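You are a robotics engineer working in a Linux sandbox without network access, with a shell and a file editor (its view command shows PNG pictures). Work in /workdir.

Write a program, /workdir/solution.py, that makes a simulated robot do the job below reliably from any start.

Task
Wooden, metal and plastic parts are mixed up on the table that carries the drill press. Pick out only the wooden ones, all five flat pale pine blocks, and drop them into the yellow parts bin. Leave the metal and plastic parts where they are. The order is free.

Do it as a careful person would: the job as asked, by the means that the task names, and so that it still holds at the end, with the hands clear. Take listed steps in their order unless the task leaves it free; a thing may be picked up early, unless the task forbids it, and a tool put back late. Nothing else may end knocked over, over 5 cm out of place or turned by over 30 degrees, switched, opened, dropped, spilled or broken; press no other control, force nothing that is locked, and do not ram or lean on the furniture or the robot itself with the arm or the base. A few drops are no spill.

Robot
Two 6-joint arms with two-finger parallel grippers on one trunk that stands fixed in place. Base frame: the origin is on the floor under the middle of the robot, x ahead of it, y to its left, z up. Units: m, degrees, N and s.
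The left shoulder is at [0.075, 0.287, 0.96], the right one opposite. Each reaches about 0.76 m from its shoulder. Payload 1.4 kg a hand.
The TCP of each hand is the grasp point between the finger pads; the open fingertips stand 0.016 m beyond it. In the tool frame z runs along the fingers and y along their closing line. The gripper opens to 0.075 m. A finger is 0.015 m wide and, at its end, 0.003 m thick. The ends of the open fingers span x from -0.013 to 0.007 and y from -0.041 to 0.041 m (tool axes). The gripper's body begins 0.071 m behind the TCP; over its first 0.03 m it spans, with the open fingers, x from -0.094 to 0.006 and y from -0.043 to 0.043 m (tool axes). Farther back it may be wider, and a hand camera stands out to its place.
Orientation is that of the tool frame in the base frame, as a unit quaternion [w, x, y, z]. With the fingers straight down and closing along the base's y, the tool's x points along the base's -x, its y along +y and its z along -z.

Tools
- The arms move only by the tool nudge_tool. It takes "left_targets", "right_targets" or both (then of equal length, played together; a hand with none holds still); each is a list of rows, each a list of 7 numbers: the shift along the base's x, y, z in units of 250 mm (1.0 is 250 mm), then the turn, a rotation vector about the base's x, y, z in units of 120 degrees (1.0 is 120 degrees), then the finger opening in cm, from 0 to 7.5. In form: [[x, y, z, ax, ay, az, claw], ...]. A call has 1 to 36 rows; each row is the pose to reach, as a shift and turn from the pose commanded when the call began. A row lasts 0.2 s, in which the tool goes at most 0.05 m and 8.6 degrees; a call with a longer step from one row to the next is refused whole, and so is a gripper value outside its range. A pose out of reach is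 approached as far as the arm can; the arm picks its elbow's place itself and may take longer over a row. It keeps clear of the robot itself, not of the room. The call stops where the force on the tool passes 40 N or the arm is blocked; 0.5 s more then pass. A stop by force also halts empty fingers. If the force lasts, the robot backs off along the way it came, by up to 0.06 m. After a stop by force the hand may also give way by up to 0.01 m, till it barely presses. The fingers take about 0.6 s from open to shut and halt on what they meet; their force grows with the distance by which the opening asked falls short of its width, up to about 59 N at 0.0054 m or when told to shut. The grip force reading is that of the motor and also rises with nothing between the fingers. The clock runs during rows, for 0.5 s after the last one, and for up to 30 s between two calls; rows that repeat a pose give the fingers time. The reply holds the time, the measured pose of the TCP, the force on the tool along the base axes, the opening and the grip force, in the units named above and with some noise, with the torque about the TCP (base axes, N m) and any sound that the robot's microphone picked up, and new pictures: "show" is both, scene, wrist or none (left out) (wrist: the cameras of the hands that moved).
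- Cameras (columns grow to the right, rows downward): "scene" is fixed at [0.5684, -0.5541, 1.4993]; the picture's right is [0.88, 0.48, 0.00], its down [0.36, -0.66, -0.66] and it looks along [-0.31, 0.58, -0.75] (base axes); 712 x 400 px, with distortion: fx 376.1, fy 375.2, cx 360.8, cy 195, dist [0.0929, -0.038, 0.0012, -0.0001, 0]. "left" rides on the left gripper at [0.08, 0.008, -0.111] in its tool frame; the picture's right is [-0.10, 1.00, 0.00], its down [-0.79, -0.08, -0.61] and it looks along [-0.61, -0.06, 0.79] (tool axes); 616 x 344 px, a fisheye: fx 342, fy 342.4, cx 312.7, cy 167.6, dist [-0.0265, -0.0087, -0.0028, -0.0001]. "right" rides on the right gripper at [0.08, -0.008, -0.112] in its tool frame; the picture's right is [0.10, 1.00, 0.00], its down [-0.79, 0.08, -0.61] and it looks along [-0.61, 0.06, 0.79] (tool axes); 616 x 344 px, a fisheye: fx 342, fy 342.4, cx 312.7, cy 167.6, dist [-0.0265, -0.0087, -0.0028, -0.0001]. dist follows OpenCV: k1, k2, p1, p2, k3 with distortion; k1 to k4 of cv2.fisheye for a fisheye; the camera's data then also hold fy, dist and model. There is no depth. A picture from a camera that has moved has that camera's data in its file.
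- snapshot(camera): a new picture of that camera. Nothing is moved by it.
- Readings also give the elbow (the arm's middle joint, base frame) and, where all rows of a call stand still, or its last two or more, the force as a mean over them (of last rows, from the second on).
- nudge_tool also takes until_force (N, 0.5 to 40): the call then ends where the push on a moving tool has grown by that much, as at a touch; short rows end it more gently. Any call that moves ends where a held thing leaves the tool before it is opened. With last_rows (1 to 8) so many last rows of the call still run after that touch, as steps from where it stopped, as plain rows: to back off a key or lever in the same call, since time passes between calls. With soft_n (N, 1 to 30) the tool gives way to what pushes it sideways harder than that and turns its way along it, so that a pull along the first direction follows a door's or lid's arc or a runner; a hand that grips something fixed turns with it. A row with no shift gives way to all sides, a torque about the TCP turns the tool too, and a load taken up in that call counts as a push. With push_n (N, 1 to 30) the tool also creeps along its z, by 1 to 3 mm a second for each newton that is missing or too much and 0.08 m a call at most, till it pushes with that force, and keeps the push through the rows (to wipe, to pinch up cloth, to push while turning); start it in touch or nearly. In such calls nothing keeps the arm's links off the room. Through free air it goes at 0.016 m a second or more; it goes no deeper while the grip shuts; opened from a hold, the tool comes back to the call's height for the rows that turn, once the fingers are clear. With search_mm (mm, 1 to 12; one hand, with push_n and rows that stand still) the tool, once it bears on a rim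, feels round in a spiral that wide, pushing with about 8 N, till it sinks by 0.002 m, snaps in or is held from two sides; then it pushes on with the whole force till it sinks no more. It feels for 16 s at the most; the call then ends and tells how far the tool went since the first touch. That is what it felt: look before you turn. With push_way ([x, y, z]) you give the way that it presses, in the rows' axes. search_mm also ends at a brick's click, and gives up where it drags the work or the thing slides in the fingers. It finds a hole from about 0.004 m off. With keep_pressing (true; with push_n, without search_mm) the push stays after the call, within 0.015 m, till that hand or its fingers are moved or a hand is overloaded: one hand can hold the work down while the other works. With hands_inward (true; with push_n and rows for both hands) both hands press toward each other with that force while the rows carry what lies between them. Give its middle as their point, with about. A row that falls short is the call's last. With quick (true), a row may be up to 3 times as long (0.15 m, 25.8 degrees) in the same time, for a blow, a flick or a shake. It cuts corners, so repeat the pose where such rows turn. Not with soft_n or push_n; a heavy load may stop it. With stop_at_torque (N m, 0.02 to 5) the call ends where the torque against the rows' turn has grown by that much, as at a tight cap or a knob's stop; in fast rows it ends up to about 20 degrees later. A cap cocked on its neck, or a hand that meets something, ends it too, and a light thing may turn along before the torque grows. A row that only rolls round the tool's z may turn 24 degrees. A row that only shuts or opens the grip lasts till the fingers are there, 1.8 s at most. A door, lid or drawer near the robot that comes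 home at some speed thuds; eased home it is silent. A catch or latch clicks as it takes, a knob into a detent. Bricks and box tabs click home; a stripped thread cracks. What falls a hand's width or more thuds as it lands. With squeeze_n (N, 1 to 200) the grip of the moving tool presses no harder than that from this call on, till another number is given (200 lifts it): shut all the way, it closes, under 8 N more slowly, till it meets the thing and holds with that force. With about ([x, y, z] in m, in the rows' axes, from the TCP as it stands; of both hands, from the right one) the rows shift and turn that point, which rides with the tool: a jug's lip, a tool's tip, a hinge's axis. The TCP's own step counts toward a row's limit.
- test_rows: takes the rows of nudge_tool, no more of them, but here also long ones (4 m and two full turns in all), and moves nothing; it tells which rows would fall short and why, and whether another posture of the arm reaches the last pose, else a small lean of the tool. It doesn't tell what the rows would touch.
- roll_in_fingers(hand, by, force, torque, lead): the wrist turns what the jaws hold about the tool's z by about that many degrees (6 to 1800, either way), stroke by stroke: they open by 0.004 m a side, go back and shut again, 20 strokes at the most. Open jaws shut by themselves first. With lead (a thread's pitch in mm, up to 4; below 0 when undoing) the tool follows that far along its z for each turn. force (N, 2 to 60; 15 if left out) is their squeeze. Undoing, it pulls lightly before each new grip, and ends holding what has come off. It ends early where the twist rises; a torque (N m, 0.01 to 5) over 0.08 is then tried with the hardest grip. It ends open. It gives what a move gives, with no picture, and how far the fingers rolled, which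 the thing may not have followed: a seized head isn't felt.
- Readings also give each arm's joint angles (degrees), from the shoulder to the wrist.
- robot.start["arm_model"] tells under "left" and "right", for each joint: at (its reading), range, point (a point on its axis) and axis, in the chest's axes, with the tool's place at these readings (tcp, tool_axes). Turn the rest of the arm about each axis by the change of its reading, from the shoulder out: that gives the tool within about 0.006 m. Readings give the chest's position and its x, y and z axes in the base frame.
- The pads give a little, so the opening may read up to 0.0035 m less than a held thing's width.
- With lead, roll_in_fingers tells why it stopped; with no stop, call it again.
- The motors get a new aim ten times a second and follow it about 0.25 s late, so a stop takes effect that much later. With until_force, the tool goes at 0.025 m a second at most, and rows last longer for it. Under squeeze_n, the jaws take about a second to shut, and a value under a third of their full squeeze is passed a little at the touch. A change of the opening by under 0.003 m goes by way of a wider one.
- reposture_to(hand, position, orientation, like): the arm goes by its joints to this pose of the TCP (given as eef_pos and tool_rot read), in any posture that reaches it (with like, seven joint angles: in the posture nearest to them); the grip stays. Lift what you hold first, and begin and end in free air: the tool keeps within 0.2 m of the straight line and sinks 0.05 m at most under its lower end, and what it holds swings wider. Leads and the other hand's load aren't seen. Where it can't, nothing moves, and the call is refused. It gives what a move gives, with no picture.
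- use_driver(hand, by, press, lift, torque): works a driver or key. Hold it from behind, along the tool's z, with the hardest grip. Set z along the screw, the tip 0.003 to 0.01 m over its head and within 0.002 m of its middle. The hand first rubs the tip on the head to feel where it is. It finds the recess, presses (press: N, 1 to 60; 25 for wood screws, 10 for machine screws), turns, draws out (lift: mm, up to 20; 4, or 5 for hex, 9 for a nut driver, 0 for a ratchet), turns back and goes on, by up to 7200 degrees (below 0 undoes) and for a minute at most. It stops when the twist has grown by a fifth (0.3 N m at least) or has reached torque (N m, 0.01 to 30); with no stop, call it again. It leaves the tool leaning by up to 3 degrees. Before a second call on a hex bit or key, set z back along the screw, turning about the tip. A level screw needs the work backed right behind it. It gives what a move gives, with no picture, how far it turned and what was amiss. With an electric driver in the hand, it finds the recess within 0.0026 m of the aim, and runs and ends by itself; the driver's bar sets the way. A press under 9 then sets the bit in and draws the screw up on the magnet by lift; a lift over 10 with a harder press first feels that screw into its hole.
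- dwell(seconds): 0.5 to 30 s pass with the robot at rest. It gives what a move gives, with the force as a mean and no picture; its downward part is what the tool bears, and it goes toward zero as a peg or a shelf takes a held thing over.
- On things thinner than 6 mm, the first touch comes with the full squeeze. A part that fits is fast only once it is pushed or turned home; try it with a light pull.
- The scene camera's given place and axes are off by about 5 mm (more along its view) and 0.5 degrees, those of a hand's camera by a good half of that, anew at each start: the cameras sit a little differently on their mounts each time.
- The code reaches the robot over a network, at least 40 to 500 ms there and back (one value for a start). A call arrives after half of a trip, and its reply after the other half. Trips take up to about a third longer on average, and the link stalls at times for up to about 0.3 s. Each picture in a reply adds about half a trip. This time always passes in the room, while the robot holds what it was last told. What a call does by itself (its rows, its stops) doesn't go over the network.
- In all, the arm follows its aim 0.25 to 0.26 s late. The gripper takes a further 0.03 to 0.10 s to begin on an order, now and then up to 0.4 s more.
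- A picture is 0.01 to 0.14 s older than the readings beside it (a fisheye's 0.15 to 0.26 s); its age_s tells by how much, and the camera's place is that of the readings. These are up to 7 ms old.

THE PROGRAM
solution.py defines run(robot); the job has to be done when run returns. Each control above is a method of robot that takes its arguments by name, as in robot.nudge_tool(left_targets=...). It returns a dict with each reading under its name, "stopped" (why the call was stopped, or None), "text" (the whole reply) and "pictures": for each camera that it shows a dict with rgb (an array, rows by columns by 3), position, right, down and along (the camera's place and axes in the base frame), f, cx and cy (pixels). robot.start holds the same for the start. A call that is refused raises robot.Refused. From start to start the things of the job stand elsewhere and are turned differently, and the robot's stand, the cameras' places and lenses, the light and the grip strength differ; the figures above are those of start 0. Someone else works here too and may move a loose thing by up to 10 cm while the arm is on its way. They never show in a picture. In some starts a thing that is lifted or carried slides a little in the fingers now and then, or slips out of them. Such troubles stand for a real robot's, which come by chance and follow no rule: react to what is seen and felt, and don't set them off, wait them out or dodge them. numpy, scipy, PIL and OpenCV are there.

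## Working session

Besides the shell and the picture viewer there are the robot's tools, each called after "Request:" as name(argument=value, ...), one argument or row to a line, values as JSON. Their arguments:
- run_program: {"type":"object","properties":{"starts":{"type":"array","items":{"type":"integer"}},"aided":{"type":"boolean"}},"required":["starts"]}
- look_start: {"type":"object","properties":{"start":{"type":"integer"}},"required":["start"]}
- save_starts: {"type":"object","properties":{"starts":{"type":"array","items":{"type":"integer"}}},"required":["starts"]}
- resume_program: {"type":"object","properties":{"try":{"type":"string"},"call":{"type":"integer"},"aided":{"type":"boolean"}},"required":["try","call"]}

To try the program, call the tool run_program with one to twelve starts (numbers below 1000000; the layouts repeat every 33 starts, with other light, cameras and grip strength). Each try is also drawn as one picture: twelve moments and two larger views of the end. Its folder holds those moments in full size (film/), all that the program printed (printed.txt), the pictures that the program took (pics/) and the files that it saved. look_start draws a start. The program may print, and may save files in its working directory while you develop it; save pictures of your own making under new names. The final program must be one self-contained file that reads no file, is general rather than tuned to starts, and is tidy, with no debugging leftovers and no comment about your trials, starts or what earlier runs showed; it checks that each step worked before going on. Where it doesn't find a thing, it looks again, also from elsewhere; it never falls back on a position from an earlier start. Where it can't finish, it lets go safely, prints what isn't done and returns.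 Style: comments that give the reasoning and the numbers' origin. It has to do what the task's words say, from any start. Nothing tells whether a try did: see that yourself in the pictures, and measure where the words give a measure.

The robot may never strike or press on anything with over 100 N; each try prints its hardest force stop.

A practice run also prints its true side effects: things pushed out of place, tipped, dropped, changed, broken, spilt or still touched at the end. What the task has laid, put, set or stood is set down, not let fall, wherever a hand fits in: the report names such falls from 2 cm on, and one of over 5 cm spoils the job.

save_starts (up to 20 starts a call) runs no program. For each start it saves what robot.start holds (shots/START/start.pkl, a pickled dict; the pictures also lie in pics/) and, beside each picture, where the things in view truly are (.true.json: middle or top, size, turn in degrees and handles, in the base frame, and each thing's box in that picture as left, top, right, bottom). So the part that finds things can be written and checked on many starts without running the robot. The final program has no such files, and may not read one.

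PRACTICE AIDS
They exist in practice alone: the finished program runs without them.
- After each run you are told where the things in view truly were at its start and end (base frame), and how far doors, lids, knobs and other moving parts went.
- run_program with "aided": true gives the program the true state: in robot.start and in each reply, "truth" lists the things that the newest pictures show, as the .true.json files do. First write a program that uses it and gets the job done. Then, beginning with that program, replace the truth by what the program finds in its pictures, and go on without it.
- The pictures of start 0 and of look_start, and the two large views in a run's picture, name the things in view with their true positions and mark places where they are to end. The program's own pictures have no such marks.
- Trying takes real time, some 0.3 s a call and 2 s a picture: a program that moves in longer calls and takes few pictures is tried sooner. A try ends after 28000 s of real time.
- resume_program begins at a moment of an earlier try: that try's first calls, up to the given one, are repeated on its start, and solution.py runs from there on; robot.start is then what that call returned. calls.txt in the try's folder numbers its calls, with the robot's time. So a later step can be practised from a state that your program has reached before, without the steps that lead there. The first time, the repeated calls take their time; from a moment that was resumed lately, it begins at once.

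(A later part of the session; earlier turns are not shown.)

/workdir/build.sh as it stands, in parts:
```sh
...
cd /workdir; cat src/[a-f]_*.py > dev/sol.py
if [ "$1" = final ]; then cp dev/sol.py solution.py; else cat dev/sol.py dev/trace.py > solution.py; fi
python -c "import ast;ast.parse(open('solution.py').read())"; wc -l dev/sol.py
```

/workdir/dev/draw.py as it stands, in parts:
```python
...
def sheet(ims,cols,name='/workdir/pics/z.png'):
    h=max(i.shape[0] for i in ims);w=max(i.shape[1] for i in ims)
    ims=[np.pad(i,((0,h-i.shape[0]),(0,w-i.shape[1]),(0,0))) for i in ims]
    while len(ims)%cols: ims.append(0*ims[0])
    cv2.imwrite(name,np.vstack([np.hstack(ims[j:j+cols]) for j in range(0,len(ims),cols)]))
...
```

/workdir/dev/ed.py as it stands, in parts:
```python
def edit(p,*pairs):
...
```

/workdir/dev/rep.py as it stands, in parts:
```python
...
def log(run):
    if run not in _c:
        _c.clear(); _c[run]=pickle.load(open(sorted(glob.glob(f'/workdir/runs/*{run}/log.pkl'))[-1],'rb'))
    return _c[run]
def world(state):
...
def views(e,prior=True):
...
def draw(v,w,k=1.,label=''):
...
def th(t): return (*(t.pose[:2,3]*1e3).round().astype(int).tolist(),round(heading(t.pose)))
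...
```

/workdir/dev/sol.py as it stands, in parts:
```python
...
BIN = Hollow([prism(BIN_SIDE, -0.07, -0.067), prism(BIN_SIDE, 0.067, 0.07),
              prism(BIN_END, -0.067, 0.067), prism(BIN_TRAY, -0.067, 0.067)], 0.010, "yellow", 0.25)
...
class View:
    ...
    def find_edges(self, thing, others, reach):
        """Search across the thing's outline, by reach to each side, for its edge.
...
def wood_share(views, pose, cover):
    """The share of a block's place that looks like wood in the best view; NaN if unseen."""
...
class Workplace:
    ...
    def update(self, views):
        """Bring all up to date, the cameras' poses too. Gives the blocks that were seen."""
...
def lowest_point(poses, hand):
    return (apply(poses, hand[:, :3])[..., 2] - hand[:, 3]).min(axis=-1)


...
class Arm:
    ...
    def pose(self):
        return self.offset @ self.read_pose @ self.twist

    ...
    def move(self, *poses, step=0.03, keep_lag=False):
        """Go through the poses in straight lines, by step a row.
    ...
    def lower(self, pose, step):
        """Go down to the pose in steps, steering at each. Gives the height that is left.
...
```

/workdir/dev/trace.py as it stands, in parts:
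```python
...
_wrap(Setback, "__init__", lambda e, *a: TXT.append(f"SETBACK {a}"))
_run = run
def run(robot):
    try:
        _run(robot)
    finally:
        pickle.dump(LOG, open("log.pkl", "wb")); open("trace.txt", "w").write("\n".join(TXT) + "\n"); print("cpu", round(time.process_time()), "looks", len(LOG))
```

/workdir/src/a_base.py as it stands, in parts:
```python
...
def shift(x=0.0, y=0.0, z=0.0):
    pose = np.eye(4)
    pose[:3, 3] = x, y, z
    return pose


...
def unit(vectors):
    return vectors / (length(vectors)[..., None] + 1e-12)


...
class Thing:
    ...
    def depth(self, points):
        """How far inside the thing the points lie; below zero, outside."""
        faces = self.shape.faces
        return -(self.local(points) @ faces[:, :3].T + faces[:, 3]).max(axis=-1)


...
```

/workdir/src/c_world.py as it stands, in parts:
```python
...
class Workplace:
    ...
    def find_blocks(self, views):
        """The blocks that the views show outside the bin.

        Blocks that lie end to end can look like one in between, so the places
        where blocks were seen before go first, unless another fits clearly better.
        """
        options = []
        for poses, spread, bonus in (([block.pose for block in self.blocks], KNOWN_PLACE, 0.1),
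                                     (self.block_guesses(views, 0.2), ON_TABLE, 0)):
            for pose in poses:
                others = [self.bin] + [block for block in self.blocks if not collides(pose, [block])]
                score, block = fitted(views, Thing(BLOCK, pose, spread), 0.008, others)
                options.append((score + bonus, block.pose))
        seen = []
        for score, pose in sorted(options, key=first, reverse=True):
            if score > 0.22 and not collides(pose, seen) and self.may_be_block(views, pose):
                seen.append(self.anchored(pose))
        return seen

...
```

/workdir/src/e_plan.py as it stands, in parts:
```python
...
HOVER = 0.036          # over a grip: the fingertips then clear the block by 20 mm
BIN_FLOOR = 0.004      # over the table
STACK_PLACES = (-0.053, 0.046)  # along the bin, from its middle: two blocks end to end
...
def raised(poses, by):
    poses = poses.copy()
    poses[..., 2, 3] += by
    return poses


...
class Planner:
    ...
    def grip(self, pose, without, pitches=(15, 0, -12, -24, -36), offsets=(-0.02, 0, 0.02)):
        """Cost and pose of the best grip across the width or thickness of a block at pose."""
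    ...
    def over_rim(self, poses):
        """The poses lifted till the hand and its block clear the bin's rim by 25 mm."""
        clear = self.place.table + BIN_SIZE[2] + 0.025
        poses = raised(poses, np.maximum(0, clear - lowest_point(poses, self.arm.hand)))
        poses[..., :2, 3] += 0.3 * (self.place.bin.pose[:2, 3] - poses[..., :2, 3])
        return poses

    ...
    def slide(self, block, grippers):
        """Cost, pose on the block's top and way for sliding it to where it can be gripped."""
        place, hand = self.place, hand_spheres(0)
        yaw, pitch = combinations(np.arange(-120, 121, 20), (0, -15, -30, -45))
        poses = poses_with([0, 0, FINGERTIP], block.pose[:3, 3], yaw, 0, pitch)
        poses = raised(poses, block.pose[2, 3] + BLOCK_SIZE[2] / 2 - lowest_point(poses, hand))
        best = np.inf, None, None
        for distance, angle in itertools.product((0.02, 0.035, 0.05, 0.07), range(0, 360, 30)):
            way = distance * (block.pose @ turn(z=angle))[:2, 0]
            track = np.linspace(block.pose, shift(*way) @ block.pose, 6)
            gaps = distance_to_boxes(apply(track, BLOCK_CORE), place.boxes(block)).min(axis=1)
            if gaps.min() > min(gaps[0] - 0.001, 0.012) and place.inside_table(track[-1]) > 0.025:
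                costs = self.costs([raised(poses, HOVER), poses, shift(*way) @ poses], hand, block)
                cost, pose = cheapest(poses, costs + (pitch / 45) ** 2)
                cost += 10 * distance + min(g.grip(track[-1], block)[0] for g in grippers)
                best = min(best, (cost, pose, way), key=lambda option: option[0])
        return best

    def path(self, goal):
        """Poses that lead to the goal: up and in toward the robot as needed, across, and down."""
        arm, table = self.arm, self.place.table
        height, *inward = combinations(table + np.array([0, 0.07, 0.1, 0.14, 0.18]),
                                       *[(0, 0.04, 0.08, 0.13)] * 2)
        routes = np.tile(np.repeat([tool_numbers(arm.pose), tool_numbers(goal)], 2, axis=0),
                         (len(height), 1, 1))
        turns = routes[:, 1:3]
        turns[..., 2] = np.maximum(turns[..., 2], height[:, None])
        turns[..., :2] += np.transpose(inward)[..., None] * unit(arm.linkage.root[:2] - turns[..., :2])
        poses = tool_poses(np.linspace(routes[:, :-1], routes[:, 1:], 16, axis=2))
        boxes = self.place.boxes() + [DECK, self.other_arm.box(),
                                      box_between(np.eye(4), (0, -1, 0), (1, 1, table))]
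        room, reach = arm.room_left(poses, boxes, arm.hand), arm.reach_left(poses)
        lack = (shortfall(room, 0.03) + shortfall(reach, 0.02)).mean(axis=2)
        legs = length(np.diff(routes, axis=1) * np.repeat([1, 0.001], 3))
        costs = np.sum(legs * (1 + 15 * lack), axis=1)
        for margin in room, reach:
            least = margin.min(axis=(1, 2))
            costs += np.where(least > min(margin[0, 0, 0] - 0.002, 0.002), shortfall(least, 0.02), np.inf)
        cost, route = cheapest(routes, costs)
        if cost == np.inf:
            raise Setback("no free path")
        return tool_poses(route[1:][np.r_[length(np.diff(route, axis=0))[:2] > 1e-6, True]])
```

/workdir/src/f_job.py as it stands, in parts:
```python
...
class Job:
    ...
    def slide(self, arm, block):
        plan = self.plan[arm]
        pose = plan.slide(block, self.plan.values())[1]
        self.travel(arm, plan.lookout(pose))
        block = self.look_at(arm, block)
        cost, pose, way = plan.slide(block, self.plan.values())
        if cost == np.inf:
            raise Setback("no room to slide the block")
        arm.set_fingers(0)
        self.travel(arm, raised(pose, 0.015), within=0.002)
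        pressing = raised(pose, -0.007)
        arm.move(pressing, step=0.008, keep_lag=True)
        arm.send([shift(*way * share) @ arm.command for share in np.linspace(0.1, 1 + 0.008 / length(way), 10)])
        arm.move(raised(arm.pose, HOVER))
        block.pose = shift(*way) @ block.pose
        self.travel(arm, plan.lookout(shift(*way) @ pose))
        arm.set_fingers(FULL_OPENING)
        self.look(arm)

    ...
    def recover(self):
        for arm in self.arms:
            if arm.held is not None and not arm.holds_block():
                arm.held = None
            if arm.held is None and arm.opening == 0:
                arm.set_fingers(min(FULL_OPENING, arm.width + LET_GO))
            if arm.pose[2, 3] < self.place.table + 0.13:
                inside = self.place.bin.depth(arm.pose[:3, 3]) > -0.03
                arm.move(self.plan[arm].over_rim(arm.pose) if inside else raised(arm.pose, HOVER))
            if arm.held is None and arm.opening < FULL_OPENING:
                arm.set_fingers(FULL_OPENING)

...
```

```bash
cd /workdir/dev; export OPENBLAS_NUM_THREADS=1; cat > t7.py <<'E'
import sol
from rep import *
old=sol.fitted
def f(views,thing,reach,others=()):
    p=th(thing);r=old(views,thing,reach,others)
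    print('bin' if thing.shape is BIN else 'blk',p,th(thing),round(r[0],2),'sight',round(views[0].find_edges(thing,others,.004)[3],2),'wood',wood_share(views,thing.pose,w.bin));return r
sol.fitted=f
run,k=sys.argv[1].split(':');e=log(run)[int(k)];w=world(e['state']);V=views(e);w.update(V);v=V[0]
sheet([draw(v,w,1.3),cv2.resize(cv2.applyColorMap(np.clip((v.cues['wood']+.1)/.55*255,0,255).astype(np.uint8),cv2.COLORMAP_TURBO),None,fx=1.3,fy=1.3)],2)
E
python t7.py t100:9
```

```text
bin (490, 158, -175) (490, 158, -176) 0.26 sight 0.26 wood nan
bin (563, 137, 162) (562, 162, -177) 0.0 sight 0.14 wood nan
bin (514, 151, 170) (489, 157, -176) 0.23 sight 0.26 wood nan
bin (633, 151, -130) (633, 151, -130) 0.0 sight 0.17 wood nan
blk (447, -77, 86) (445, -77, 86) 0.23 sight 0.27 wood 1.0
blk (445, 21, 94) (444, 21, 93) 0.4 sight 0.43 wood 0.84
blk (542, -209, 70) (542, -209, 70) 0.0 sight 0.0 wood nan
blk (526, -90, 90) (530, -90, 90) 0.05 sight 0.05 wood nan
blk (932, 390, 40) (932, 390, 40) 0.0 sight 0.0 wood nan
blk (379, -197, 5) (379, -197, 5) 0.0 sight 0.0 wood nan
blk (447, -23, 98) (446, -20, 93) 0.53 sight 0.7 wood 1.0
blk (444, 1, 90) (445, -9, 94) 0.38 sight 0.75 wood 1.0
blk (447, -44, 90) (445, -11, 93) 0.4 sight 0.77 wood 1.0
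```

View /workdir/pics/z.png

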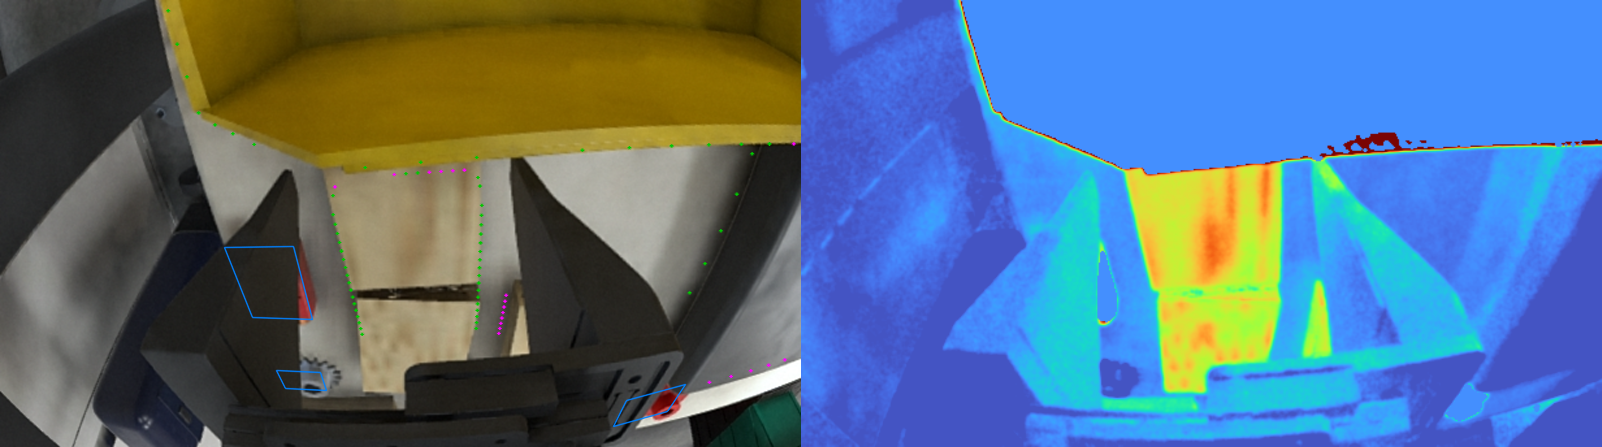

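```bash
cd /workdir/dev; export OPENBLAS_NUM_THREADS=1; python - <<'E'
from ed import edit
edit('src/c_world.py','for poses, spread, bonus in','for poses, spread, weight in','KNOWN_PLACE, 0.1),\n','KNOWN_PLACE, 2),\n ','ON_TABLE, 0)):','ON_TABLE, 1)):','score + bonus','weight * score',
'go first, unless another fits clearly better.','count double.')
edit('src/e_plan.py','height, *inward = combinations','height, lean, *inward = combinations','*[(0, 0.04, 0.08, 0.13)] * 2)','      (0, -20), (0, 0.04, 0.1), (0, 0.04, 0.1))',
'''        turns[..., :2] +=''','''        turns[..., 5] += lean[:, None]
        turns[..., :2] +=''')
edit('src/f_job.py',
('        pressing = raised','        block.pose = shift'),'''        arm.lower(raised(pose, -0.008), 0.025)
        start, onward = arm.pose, way + SLIDE_LOSS * unit(way)
        for share in np.linspace(0.25, 1, 4):
            aim = shift(*share * onward) @ start
            aim[2, 3] = arm.pose[2, 3]
            arm.move(aim, step=0.006, keep_lag=True)
        arm.move(raised(arm.pose, HOVER))
''',
('            if arm.pose[2, 3] < self.place.table + 0.13','            if arm.held is None and arm.opening <'),'''            if self.place.bin.depth(arm.pose[:3, 3] - [0, 0, 0.03]) > 0:
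                arm.move(self.plan[arm].over_rim(arm.pose))
            elif lowest_point(arm.pose, arm.hand) < self.place.table + 0.025:
                arm.move(raised(arm.pose, HOVER))
''')
edit('src/e_plan.py','BIN_FLOOR =','SLIDE_LOSS = 0.012     # how much less a slid block moves than the hand does\nBIN_FLOOR =',
'track = np.linspace(block.pose, shift(*way) @ block.pose, 6)','track = np.linspace(block.pose, shift(*way + SLIDE_LOSS * unit(way)) @ block.pose, 6)',
'g.grip(track[-1], block)','g.grip(shift(*way) @ block.pose, block)')
edit('dev/trace.py','_run = run\n','''_run = run
_print, _said = print, set()
def print(*a):
    if a not in _said if all(isinstance(x, str) for x in a) else str(a) not in _said: _print(*a)
    _said.update([str(a)] + ([a] if all(isinstance(x, str) for x in a) else []))
''')
E
../build.sh; python t_plan.py > /tmp/p.txt; grep -c 'bin: .3, 2' /tmp/p.txt; grep 'NOPATH\|Setback' /tmp/p.txt; grep -o 'calls.*s ' /tmp/p.txt | tr '\n' ' '; python rep.py new t100:9,15
```

```text
1356 dev/sol.py
19
15: L0.3/-36 (x-53 z7 p-30) L0.9/-24 (x46 z20 p-12) SLIDEl[ 57 -12][-69 -11]/-45 R0.1/-24 ->[47 -8] L0.1/-24 (x-53 z21 p-24) R0.0/-12 ->[47 -6] L0.1/-24 (x46 z26 p-18) calls 128 4s Setback: no block can be reached | in the bin: [2, 2] | 
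calls 136 3s  calls 157 4s  calls 168 4s  calls 138 4s  calls 166 4s  calls 157 4s  calls 116 3s  calls 137 4s  calls 137 3s  calls 159 4s  calls 199 4s  calls 137 3s  calls 146 3s  calls 148 3s  calls 168 4s  calls 128 4s  calls 118 3s  calls 137 3s  calls 159 5s  calls 148 4s  t100 9 [(444, 21, 94), (446, -77, 86)] kept [(542, -209, 70), (526, -90, 90), (932, 390, 40), (379, -197, 5)] [(490, 158, -175), (740, 64, 90)]
t100 15 [(442, 20, 93), (442, -80, 85)] kept [(382, -196, 5), (527, -88, 91), (542, -209, 70), (932, 390, 40)] [(489, 156, -176), (736, 61, 90)]
```

Request:
run_program(
  starts=[99,133,101,103,104,105],
)

```text
start 99: the program ran to its end; ended at 293 s after 189 calls; force stops 0; side effects: none; picture: runs/008_start99/film.png
truly, at the start (base frame, m): pine blank middle [0.346, -0.241, 0.709], turned 172.0 degrees; parts bin middle [0.44, 0.186, 0.745], turned 90.0 degrees; pine blank middle [0.447, 0.049, 0.709], turned -44.0 degrees; pine blank middle [0.4, -0.074, 0.709], turned 85.0 degrees; pine blank middle [0.5, -0.219, 0.709], turned 79.0 degrees; pine blank middle [0.504, -0.074, 0.709], turned 9.0 degrees; sprocket middle [0.33, -0.124, 0.707], turned 90.0 degrees; battery connector middle [0.33, -0.024, 0.708], turned 90.0 degrees; wheel hub middle [0.62, -0.204, 0.709], turned 90.0 degrees
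truly, at the end (base frame, m): pine blank middle [0.393, 0.187, 0.751], turned -180.0 degrees; parts bin middle [0.44, 0.186, 0.745], turned 90.0 degrees; pine blank middle [0.485, 0.181, 0.742], turned 180.0 degrees; pine blank middle [0.379, 0.191, 0.732], turned -1.0 degrees; drill press plug middle [0.39, 0.555, 0.772], turned 0.0 degrees; drill press cord middle [0.529, 0.405, 0.706]; sprocket middle [0.33, -0.124, 0.707], turned 90.0 degrees
in the bin: [3, 2]
cpu 17 looks 39

start 133: the program ran to its end; ended at 483 s after 309 calls; force stops 0; side effects: none; picture: runs/008_start133/film.png
truly, at the start (base frame, m): pine blank middle [0.39, -0.192, 0.709], turned 5.0 degrees; parts bin middle [0.496, 0.161, 0.745], turned -85.0 degrees; pine blank middle [0.45, 0.023, 0.709], turned 93.0 degrees; pine blank middle [0.45, -0.077, 0.709], turned 85.0 degrees; pine blank middle [0.552, -0.203, 0.709], turned 71.0 degrees; pine blank middle [0.535, -0.084, 0.709], turned -89.0 degrees; sprocket middle [0.38, -0.127, 0.707], turned 90.0 degrees; battery connector middle [0.38, -0.027, 0.708], turned 90.0 degrees; wheel hub middle [0.67, -0.207, 0.709], turned 90.0 degrees
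truly, at the end (base frame, m): pine blank middle [0.552, 0.165, 0.751], turned 6.0 degrees; parts bin middle [0.496, 0.161, 0.745], turned -85.0 degrees; pine blank middle [0.552, 0.165, 0.713], turned -176.0 degrees; pine blank middle [0.457, 0.159, 0.713], turned 4.0 degrees; pine blank middle [0.456, 0.154, 0.732], turned 8.0 degrees; pine blank middle [0.549, 0.167, 0.732], turned -176.0 degrees; drill press plug middle [0.44, 0.555, 0.772], turned 0.0 degrees; sprocket middle [0.38, -0.127, 0.707], turned 90.0 degrees; drill press cord middle [0.579, 0.405, 0.706]
truly, parts that move: vacuum cleaner power button slides from 0 (shut) to 2 (open) mm: -0 at the start, -0 to -0 on the way, -0 at the end
Setback: stopped in row 4 (left hand): the held thing left the tool; the commanded pose is now the measured one
Setback: stopped in row 4 (right hand): the held thing left the tool; the commanded pose is now the measured one
Setback: stopped in row 9 (left hand): the held thing left the tool; the commanded pose is now the measured one
Setback: no room to grip the block
in the bin: [3, 2]
cpu 27 looks 60

start 101: the program ran to its end; ended at 655 s after 386 calls; force stops 0; side effects: drill block on the floor; picture: runs/008_start101/film.png
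truly, at the start (base frame, m): pine blank middle [0.357, -0.263, 0.709], turned 24.0 degrees; parts bin middle [0.44, 0.14, 0.745], turned 90.0 degrees; pine blank middle [0.429, 0.001, 0.709], turned 93.0 degrees; pine blank middle [0.4, -0.12, 0.709], turned 85.0 degrees; pine blank middle [0.488, -0.19, 0.709], turned -96.0 degrees; pine blank middle [0.533, -0.071, 0.709], turned 66.0 degrees; battery connector middle [0.33, -0.07, 0.708], turned 90.0 degrees; sprocket middle [0.33, -0.17, 0.707], turned 90.0 degrees; wheel hub middle [0.62, -0.25, 0.709], turned 90.0 degrees
truly, at the end (base frame, m): pine blank middle [0.483, 0.146, 0.742], turned 1.0 degrees; parts bin middle [0.442, 0.144, 0.745], turned 91.0 degrees; pine blank middle [0.513, -0.311, 0.009], turned -47.0 degrees; pine blank middle [0.389, 0.148, 0.713], turned -179.0 degrees; pine blank middle [0.484, 0.15, 0.713], turned 1.0 degrees; pine blank middle [0.395, 0.148, 0.732], turned -179.0 degrees; drill press plug middle [0.39, 0.505, 0.772], turned 0.0 degrees; sprocket middle [0.33, -0.17, 0.707], turned 90.0 degrees; drill press cord middle [0.529, 0.355, 0.706]; belt sander plug middle [0.63, 0.505, 0.772], turned 0.0 degrees; battery connector middle [0.33, -0.071, 0.708], turned 90.0 degrees
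truly, parts that move: drill bit turns from 0 (shut) to 360 (open) degrees: 0 at the start, 0 to 0 on the way, 0 at the end
Setback: stopped in row 18 (left hand): the held thing left the tool; the commanded pose is now the measured one
Setback: stopped in row 8 (left hand): the held thing left the tool; the commanded pose is now the measured one
Setback: stopped in row 4 (left hand): the held thing left the tool; the commanded pose is now the measured one
Setback: a block is no longer where it was
in the bin: [2, 2]
cpu 38 looks 79

start 103: the program ran to its end; ended at 316 s after 226 calls; force stops 0; side effects: none; picture: runs/008_start103/film.png
truly, at the start (base frame, m): pine blank middle [0.475, -0.289, 0.709], turned 14.0 degrees; parts bin middle [0.414, 0.11, 0.745], turned 90.0 degrees; pine blank middle [0.359, -0.005, 0.709], turned -3.0 degrees; pine blank middle [0.374, -0.15, 0.709], turned 85.0 degrees; pine blank middle [0.484, -0.2, 0.709], turned 180.0 degrees; pine blank middle [0.476, -0.08, 0.709], turned 40.0 degrees; sprocket middle [0.304, -0.2, 0.707], turned 90.0 degrees; battery connector middle [0.304, -0.1, 0.708], turned 90.0 degrees; wheel hub middle [0.594, -0.28, 0.709], turned 90.0 degrees; drill bit middle [0.65, -0.09, 1.209], turned to 0.0 degrees (shut 0.0, open 360.0)
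truly, at the end (base frame, m): pine blank middle [0.363, 0.112, 0.751], turned -2.0 degrees; parts bin middle [0.414, 0.11, 0.745], turned 90.0 degrees; pine blank middle [0.362, 0.115, 0.732], turned 0.0 degrees; pine blank middle [0.365, 0.111, 0.713], turned -180.0 degrees; pine blank middle [0.464, 0.111, 0.732], turned 180.0 degrees; pine blank middle [0.455, 0.114, 0.713], turned 0.0 degrees; drill press plug middle [0.34, 0.505, 0.772], turned 0.0 degrees; sprocket middle [0.304, -0.2, 0.707], turned 90.0 degrees; drill press cord middle [0.479, 0.355, 0.706]; belt sander plug middle [0.58, 0.505, 0.772], turned 0.0 degrees; battery connector middle [0.304, -0.1, 0.708], turned 90.0 degrees
truly, parts that move: drill bit turns from 0 (shut) to 360 (open) degrees: 0 at the start, 0 to 0 on the way, 0 at the end
Setback: no room to slide the block
in the bin: [3, 2]
cpu 21 looks 47

start 104: the program ran to its end; ended at 349 s after 220 calls; force stops 0; side effects: none; picture: runs/008_start104/film.png
truly, at the start (base frame, m): pine blank middle [0.386, -0.223, 0.709], turned -126.0 degrees; parts bin middle [0.44, 0.18, 0.745], turned 90.0 degrees; pine blank middle [0.4, 0.02, 0.709], turned 93.0 degrees; pine blank middle [0.4, -0.08, 0.709], turned 85.0 degrees; pine blank middle [0.516, -0.183, 0.709], turned 50.0 degrees; pine blank middle [0.491, -0.015, 0.709], turned -110.0 degrees; sprocket middle [0.33, -0.13, 0.707], turned 90.0 degrees; battery connector middle [0.33, -0.03, 0.708], turned 90.0 degrees; wheel hub middle [0.62, -0.21, 0.709], turned 90.0 degrees
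truly, at the end (base frame, m): pine blank middle [0.392, 0.182, 0.751], turned 0.0 degrees; parts bin middle [0.44, 0.18, 0.745], turned 90.0 degrees; pine blank middle [0.484, 0.18, 0.723], turned 180.0 degrees; pine blank middle [0.483, 0.179, 0.743], turned 180.0 degrees; pine blank middle [0.382, 0.182, 0.732], turned 0.0 degrees; drill press plug middle [0.39, 0.555, 0.772], turned 0.0 degrees; drill press cord middle [0.529, 0.405, 0.706]; sprocket middle [0.33, -0.13, 0.707], turned 90.0 degrees; belt sander plug middle [0.63, 0.555, 0.772], turned 0.0 degrees
Setback: a block is no longer where it was
in the bin: [3, 2]
cpu 20 looks 46

start 105: the program ran to its end; ended at 277 s after 164 calls; force stops 0; side effects: none; picture: runs/008_start105/film.png
truly, at the start (base frame, m): pine blank middle [0.327, -0.271, 0.709], turned 110.0 degrees; parts bin middle [0.373, 0.122, 0.745], turned 101.0 degrees; pine blank middle [0.35, -0.026, 0.709], turned 93.0 degrees; pine blank middle [0.35, -0.126, 0.709], turned 85.0 degrees; pine blank middle [0.468, -0.24, 0.709], turned 23.0 degrees; pine blank middle [0.458, -0.071, 0.709], turned 159.0 degrees; sprocket middle [0.28, -0.176, 0.707], turned 90.0 degrees; battery connector middle [0.28, -0.076, 0.708], turned 90.0 degrees; wheel hub middle [0.57, -0.256, 0.709], turned 90.0 degrees
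truly, at the end (base frame, m): pine blank middle [0.421, 0.126, 0.732], turned -168.0 degrees; parts bin middle [0.373, 0.122, 0.745], turned 101.0 degrees; pine blank middle [0.333, 0.108, 0.732], turned -168.0 degrees; pine blank middle [0.318, 0.113, 0.751], turned 11.0 degrees; pine blank middle [0.411, 0.133, 0.713], turned -169.0 degrees; drill press plug middle [0.34, 0.505, 0.772], turned 0.0 degrees; drill press cord middle [0.479, 0.355, 0.706]; sprocket middle [0.28, -0.176, 0.707], turned 90.0 degrees; belt sander plug middle [0.58, 0.505, 0.772], turned 0.0 degrees; battery connector middle [0.28, -0.076, 0.708], turned 90.0 degrees
truly, parts that move: drill bit turns from 0 (shut) to 360 (open) degrees: 0 at the start, 0 to 0 on the way, 0 at the end
in the bin: [3, 2]
cpu 15 looks 34
```

```bash
cd /workdir; cat > tr.sh <<'E'
#!/bin/bash
# tr.sh start  -> compact trace
sed 's/, /,/g; s/ parts \[.*\]\]//; s/ parts \[\]//; s/; the commanded pose is now the measured one//; s/  */ /g' $(ls -d /workdir/runs/*start$1 | tail -1)/trace.txt
E
chmod +x tr.sh; ./tr.sh 101 | grep -v '^ [0-9].*w 0.0[0-9]* *$' | sed 's/corr \[[^]]*\]//; s/marks \[\(([^)]*)\)[^]]*\]/\1/' | cut -c1-190 | head -105
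```

```text
 look 0  seen [(357,-262,25),(399,-117,86),(427,5,94),(488,-187,84),(533,-66,66)] kept [] (439,145,1)
SEARCH []
 look 1  seen [(533,-66,67),(488,-186,84),(427,6,94)] kept [(357,-262,25),(399,-117,86)] (439,145,1)
 look 2  seen [(533,-66,67),(488,-186,84),(427,6,94)] kept [(357,-262,25),(399,-117,86)] (439,145,1)
PICK ['left',(427,6,94)]
 look 3  seen [(399,-117,86),(428,5,94),(488,-186,84)] kept [(533,-66,67),(357,-262,25)] (438,143,1)
 look 4  seen [(428,5,93),(400,-117,86),(533,-65,67)] kept [(488,-186,84),(357,-262,25)] (438,142,0)
 look 5  seen [(533,-65,67)] kept [(400,-117,86),(488,-186,84),(357,-262,25)] (439,143,1) held [-5.5 0.1 11.1] -3
STORE ['left']
SETBACK ('stopped in row 18 (left hand): the held thing left the tool',)
 35.1 l n24 at [404,107,872,-22,0,-19] lag [6,-35,40] F [-2.5,1.9,1.1] w 0.0 stopped in row 18 (left hand): the held thing left the tool {'heard': 'thud','stopped in row 18 (left hand)': 'th
RECOVER []
PICK ['left',(400,-117,86)]
 look 6  seen [(357,-262,25),(488,-187,84),(400,-116,86)] kept [(533,-65,67)] (439,143,1)
 look 7  seen [(399,-117,86),(357,-261,24),(488,-187,84)] kept [(533,-65,67)] (439,143,1)
 look 8  seen [(489,-186,84),(533,-66,67)] kept [(357,-261,24)] (439,143,1) held [17. -0.4 -1.5] -27
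STORE ['left']
 look 9  seen [(533,-66,67),(489,-187,85),(719,-501,119)] kept [(357,-261,24)] (439,144,0) held [20.5 -0.4 1.7] -36
 look 10  seen [(489,-187,85),(534,-68,67)] kept [(719,-501,119),(357,-261,24)] (438,145,0)
SLIDE ['left',(534,-68,67)]
 look 11  seen [(489,-187,84),(535,-68,67),(358,-262,24)] kept [(719,-501,119)] (437,145,0)
 look 12  seen [(358,-260,24),(489,-185,84),(533,-66,66)] kept [] (437,143,1)
SLIDE ['left',(533,-66,66)]
 look 13  seen [(533,-66,66),(488,-184,84)] kept [(358,-260,24)] (437,143,1)
 look 14  seen [(489,-185,84),(359,-260,24),(534,-66,65)] kept [] (438,144,1)
SLIDE ['left',(534,-66,65)]
 look 15  seen [(489,-185,84),(534,-66,65),(359,-260,24)] kept [] (437,143,0)
 look 16  seen [(489,-185,84),(359,-258,23),(536,-68,63)] kept [] (437,143,0)
SLIDE ['left',(536,-68,63)]
 look 17  seen [(490,-186,84),(535,-68,64),(360,-259,24)] kept [] (437,143,0)
 look 18  seen [(490,-185,84),(359,-258,23),(530,-68,63)] kept [] (437,142,0)
SLIDE ['left',(530,-68,63)]
 look 19  seen [(490,-186,84),(529,-68,64),(360,-258,23)] kept [] (437,142,0)
 look 20  seen [(490,-186,84),(359,-257,23),(530,-69,61)] kept [] (437,142,0)
SLIDE ['left',(530,-69,61)]
 look 21  seen [(490,-186,84),(529,-69,62),(359,-258,23)] kept [] (438,142,0)
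 look 22  seen [(356,-257,23),(487,-185,84),(471,-71,62)] kept [] (435,140,1)
PICK ['right',(471,-71,62)]
 look 23  seen [(473,-72,61)] kept [(356,-257,23),(487,-185,84)] (434,142,1)
 look 24  seen [(474,-73,61)] kept [(356,-257,23),(487,-185,84)] (433,141,1)
 look 25  seen [] kept [(356,-257,23),(487,-185,84)] (433,141,0) held [ 3.6 -0. 16.3] -37
HAND_OVER ['right']
 look 26  seen [(487,-186,84)] kept [(356,-257,23)] (447,119,-13) held [ 3.3 -0.2 16.2] -37
 look 27  seen [(429,-39,40),(489,-186,83)] kept [(356,-257,23)] (436,144,0)
PICK ['left',(429,-39,40)]
 look 28  seen [(431,-38,40),(486,-186,84)] kept [(356,-257,23)] (435,142,0)
 look 29  seen [(487,-187,84),(432,-38,40)] kept [(356,-257,23)] (435,144,0)
 look 30  seen [(488,-187,84)] kept [(356,-257,23)] (435,144,0) held [-2. -0.1 9. ] -12
STORE ['left']
SETBACK ('stopped in row 8 (left hand): the held thing left the tool',)
 286.6 l n30 at [402,2,828,-135,-2,-12] lag [-63,-142,1] F [-7.4,7.3,0.1] w 0.0 stopped in row 8 (left hand): the held thing left the tool {'stopped in row 8 (left hand)': 'the held thing le
RECOVER []
PICK ['right',(488,-187,84)]
 look 31  seen [(486,-187,85)] kept [(356,-257,23)] (435,144,0)
 look 32  seen [(487,-185,84),(356,-259,24)] kept [] (435,144,0)
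 look 33  seen [(356,-259,24)] kept [] (435,144,0) held [-7.3 -0. 10. ] -0
HAND_OVER ['right']
 look 34  seen [] kept [(356,-259,24)] (435,144,0) held [-7.6 0. 10.4] 0
 look 35  seen [] kept [(356,-259,24),(430,-100,100)] (435,144,0)
PICK ['left',(430,-100,100)]
 look 36  seen [(428,-99,99),(358,-259,24)] kept [] (435,144,0)
 look 37  seen [(428,-98,98)] kept [(358,-259,24)] (435,144,0)
 look 38  seen [] kept [(358,-259,24)] (435,144,0) held [-0.7 -0.1 12.3] -24
STORE ['left']
 look 39  seen [] kept [(358,-259,24)] (435,144,0) held [-4.4 0.1 13.4] -26
 look 40  seen [(405,-5,39)] kept [(358,-259,24)] (437,145,0)
PICK ['left',(405,-5,39)]
 look 41  seen [(406,-12,39)] kept [(358,-259,24)] (438,151,-1)
 look 42  seen [(408,-11,39)] kept [(358,-259,24)] (437,147,0)
 look 43  seen [] kept [(358,-259,24)] (437,147,0) held [-0.2 -0. 9.6] 1
STORE ['left']
 look 44  seen [] kept [(358,-259,24)] (437,147,-1) held [ 0. 0.1 12.4] 4
 look 45  seen [] kept [(358,-259,24)] (434,146,-1)
PICK ['right',(358,-259,24)]
 look 46  seen [(358,-260,24)] kept [] (444,149,1)
 look 47  seen [(358,-260,24)] kept [] (445,148,1)
 look 48  seen [] kept [] (445,149,1) held [ 1.5 0. 11.6] -13
HAND_OVER ['right']
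 look 49  seen [] kept [] (445,148,1) held [ 1.4 -0. 11.3] -12
 look 50  seen [(431,-39,20)] kept [] (444,148,1)
PICK ['left',(431,-39,20)]
 look 51  seen [(429,-39,20)] kept [] (444,149,1)
 look 52  seen [(430,-39,20)] kept [] (444,149,1)
SETBACK ('stopped in row 4 (left hand): the held thing left the tool',)
 470.8 l n 4 at [422,-37,740,19,1,-11] lag [-4,3,-11] F [-0.3,0.5,0.7] w 0.0 stopped in row 4 (left hand): the held thing left the tool {'stopped in row 4 (left hand)': 'the held thing left 
RECOVER []
SEARCH []
 look 53  seen [(426,-33,19)] kept [] (445,150,1)
 look 54  seen [(406,-52,19)] kept [] (424,135,0)
 look 55  seen [(407,-48,19)] kept [] (426,134,1)
 look 56  seen [] kept [(407,-48,19)] (427,134,1)
 look 57  seen [(424,-37,20)] kept [] (427,134,1)
 look 58  seen [(410,-52,19)] kept [] (428,133,1)
 look 59  seen [(410,-51,20)] kept [] (429,132,1)
 look 60  seen [(416,-14,20),(857,189,15)] kept [] (444,173,1)
PICK ['left',(416,-14,20)]
 look 61  seen [(419,-13,19)] kept [(857,189,15)] (441,168,0)
 look 62  seen [(420,-13,19)] kept [(857,189,15)] (440,167,1)
 look 63  seen [] kept [(857,189,15)] (440,167,1) held [-2.8 0.2 10.2] -12
STORE ['left']
 look 64  seen [] kept [] (438,166,1) held [-2.1 0.3 9.3] -11
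 look 65  seen [] kept [] (441,166,0)
SEARCH []
 look 66  seen [] kept [] (440,140,1)
 look 67  seen [] kept [] (437,164,-2)
```

```bash
cd /workdir; ./tr.sh 101 | sed -n '19,24p' | cut -c1-330; ./tr.sh 101 | grep -A16 SLIDE | grep '^ [0-9]' | sed 's/ w 0.0.*//' | awk 'NR<15 || (NR>70)'; ls runs/008_start101 runs/008_start101/film; cd dev; python rep.py old t101:5,6,9,10,26,35,41,54,60
```

```text
 28.7 l n 2 at [428,8,713,-87,0,0] lag [2,-2,5] F [-2.2,1.5,2.1] w 0.0594 
 30.2 l n 4 at [426,10,740,-87,-1,1] lag [-2,2,-9] F [4.3,-4.1,-1.7] w 0.0594 
 look 5 corr [-0.4 -0.3 -0.3 0. 0.2 -0. ] seen [(533,-65,67)] kept [(400,-117,86),(488,-186,84),(357,-262,25)] marks [(439,143,1),(702,31,90)] held [-5.5 0.1 11.1] -3
STORE ['left']
SETBACK ('stopped in row 18 (left hand): the held thing left the tool',)
 35.1 l n24 at [404,107,872,-22,0,-19] lag [6,-35,40] F [-2.5,1.9,1.1] w 0.0 stopped in row 18 (left hand): the held thing left the tool {'heard': 'thud','stopped in row 18 (left hand)': 'the held thing left the tool; the commanded pose is now the measured one'}
 81.9 l n10 at [472,-12,831,-40,0,-45] lag [1,2,1] F [-3.4,2.8,0.7]
 84.4 l n 2 at [471,-10,831,-40,2,-45] lag [1,2,1] F [-1.7,1.4,0.9]
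 86.6 l n 7 at [529,-61,752,-40,1,-46] lag [3,0,7] F [0.2,1.0,2.1]
 87.6 l n 1 at [525,-60,741,-40,0,-45] lag [1,1,4] F [-4.1,4.3,3.0]
 88.5 l n 1 at [525,-61,742,-40,0,-45] lag [-1,1,1] F [-4.9,3.6,1.2]
 89.4 l n 1 at [526,-61,743,-40,0,-45] lag [-1,1,0] F [-3.0,2.2,0.0]
 90.5 l n 2 at [529,-64,730,-40,0,-46] lag [2,-2,8] F [-5.2,3.9,3.3]
 92.3 l n 5 at [518,-71,729,-40,0,-48] lag [11,-6,7] F [4.3,-2.6,-0.9]
 94.3 l n 6 at [480,-62,720,-40,0,-44] lag [3,0,-2] F [-3.0,3.4,0.8]
 95.9 l n 4 at [463,-68,712,-40,0,-44] lag [-2,3,-10] F [3.4,-2.8,-1.9]
 97.4 l n 4 at [448,-74,713,-40,0,-46] lag [-1,2,-9] F [2.6,-2.6,-2.9]
 98.6 l n 2 at [449,-73,742,-40,0,-46] lag [1,1,-7] F [1.2,-1.1,-2.4]
 101.2 l n 9 at [393,-16,826,-40,0,-45] lag [2,-2,-4] F [2.7,-2.6,-1.8]
 102.8 l n 2 at [392,-14,825,-40,0,-45] lag [0,0,-5] F [1.1,-1.8,-0.7]
 203.8 l n 7 at [517,-67,748,-20,0,-45] lag [-1,-2,3] F [-3.6,2.8,2.9]
 204.7 l n 1 at [520,-66,748,-20,0,-45] lag [1,-3,6] F [-2.8,1.8,1.7]
 205.7 l n 1 at [519,-65,744,-20,0,-45] lag [2,-2,5] F [-0.2,0.3,0.6]
 206.8 l n 2 at [520,-67,727,-20,0,-45] lag [4,-4,10] F [-3.5,2.5,2.8]
 208.5 l n 5 at [507,-70,726,-20,-1,-47] lag [11,-7,9] F [4.7,-4.4,0.3]
 210.5 l n 6 at [482,-68,726,-19,0,-46] lag [14,-6,9] F [4.2,-2.6,-0.3]
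 212.2 l n 5 at [460,-69,726,-20,0,-45] lag [15,-6,10] F [4.7,-2.2,-0.6]
 213.9 l n 5 at [439,-70,726,-20,0,-45] lag [16,-6,9] F [3.8,-3.6,-0.3]
 215.2 l n 3 at [436,-67,752,-20,1,-44] lag [-3,3,-11] F [-1.0,0.7,-2.2]
 217.6 l n 8 at [371,-42,826,-21,0,-45] lag [2,-3,-3] F [2.9,-1.9,-2.0]
 219.2 l n 2 at [370,-41,825,-21,0,-45] lag [1,-2,-5] F [2.2,-2.5,-1.3]
runs/008_start101:
calls.txt
film
film.png
log.pkl
pics
printed.txt
solution.py
trace.txt

runs/008_start101/film:
00_0s.png
01_25s.png
02_63s.png
03_88s.png
04_115s.png
05_165s.png
06_206s.png
07_287s.png
08_355s.png
09_441s.png
10_605s.png
11_655s.png
```

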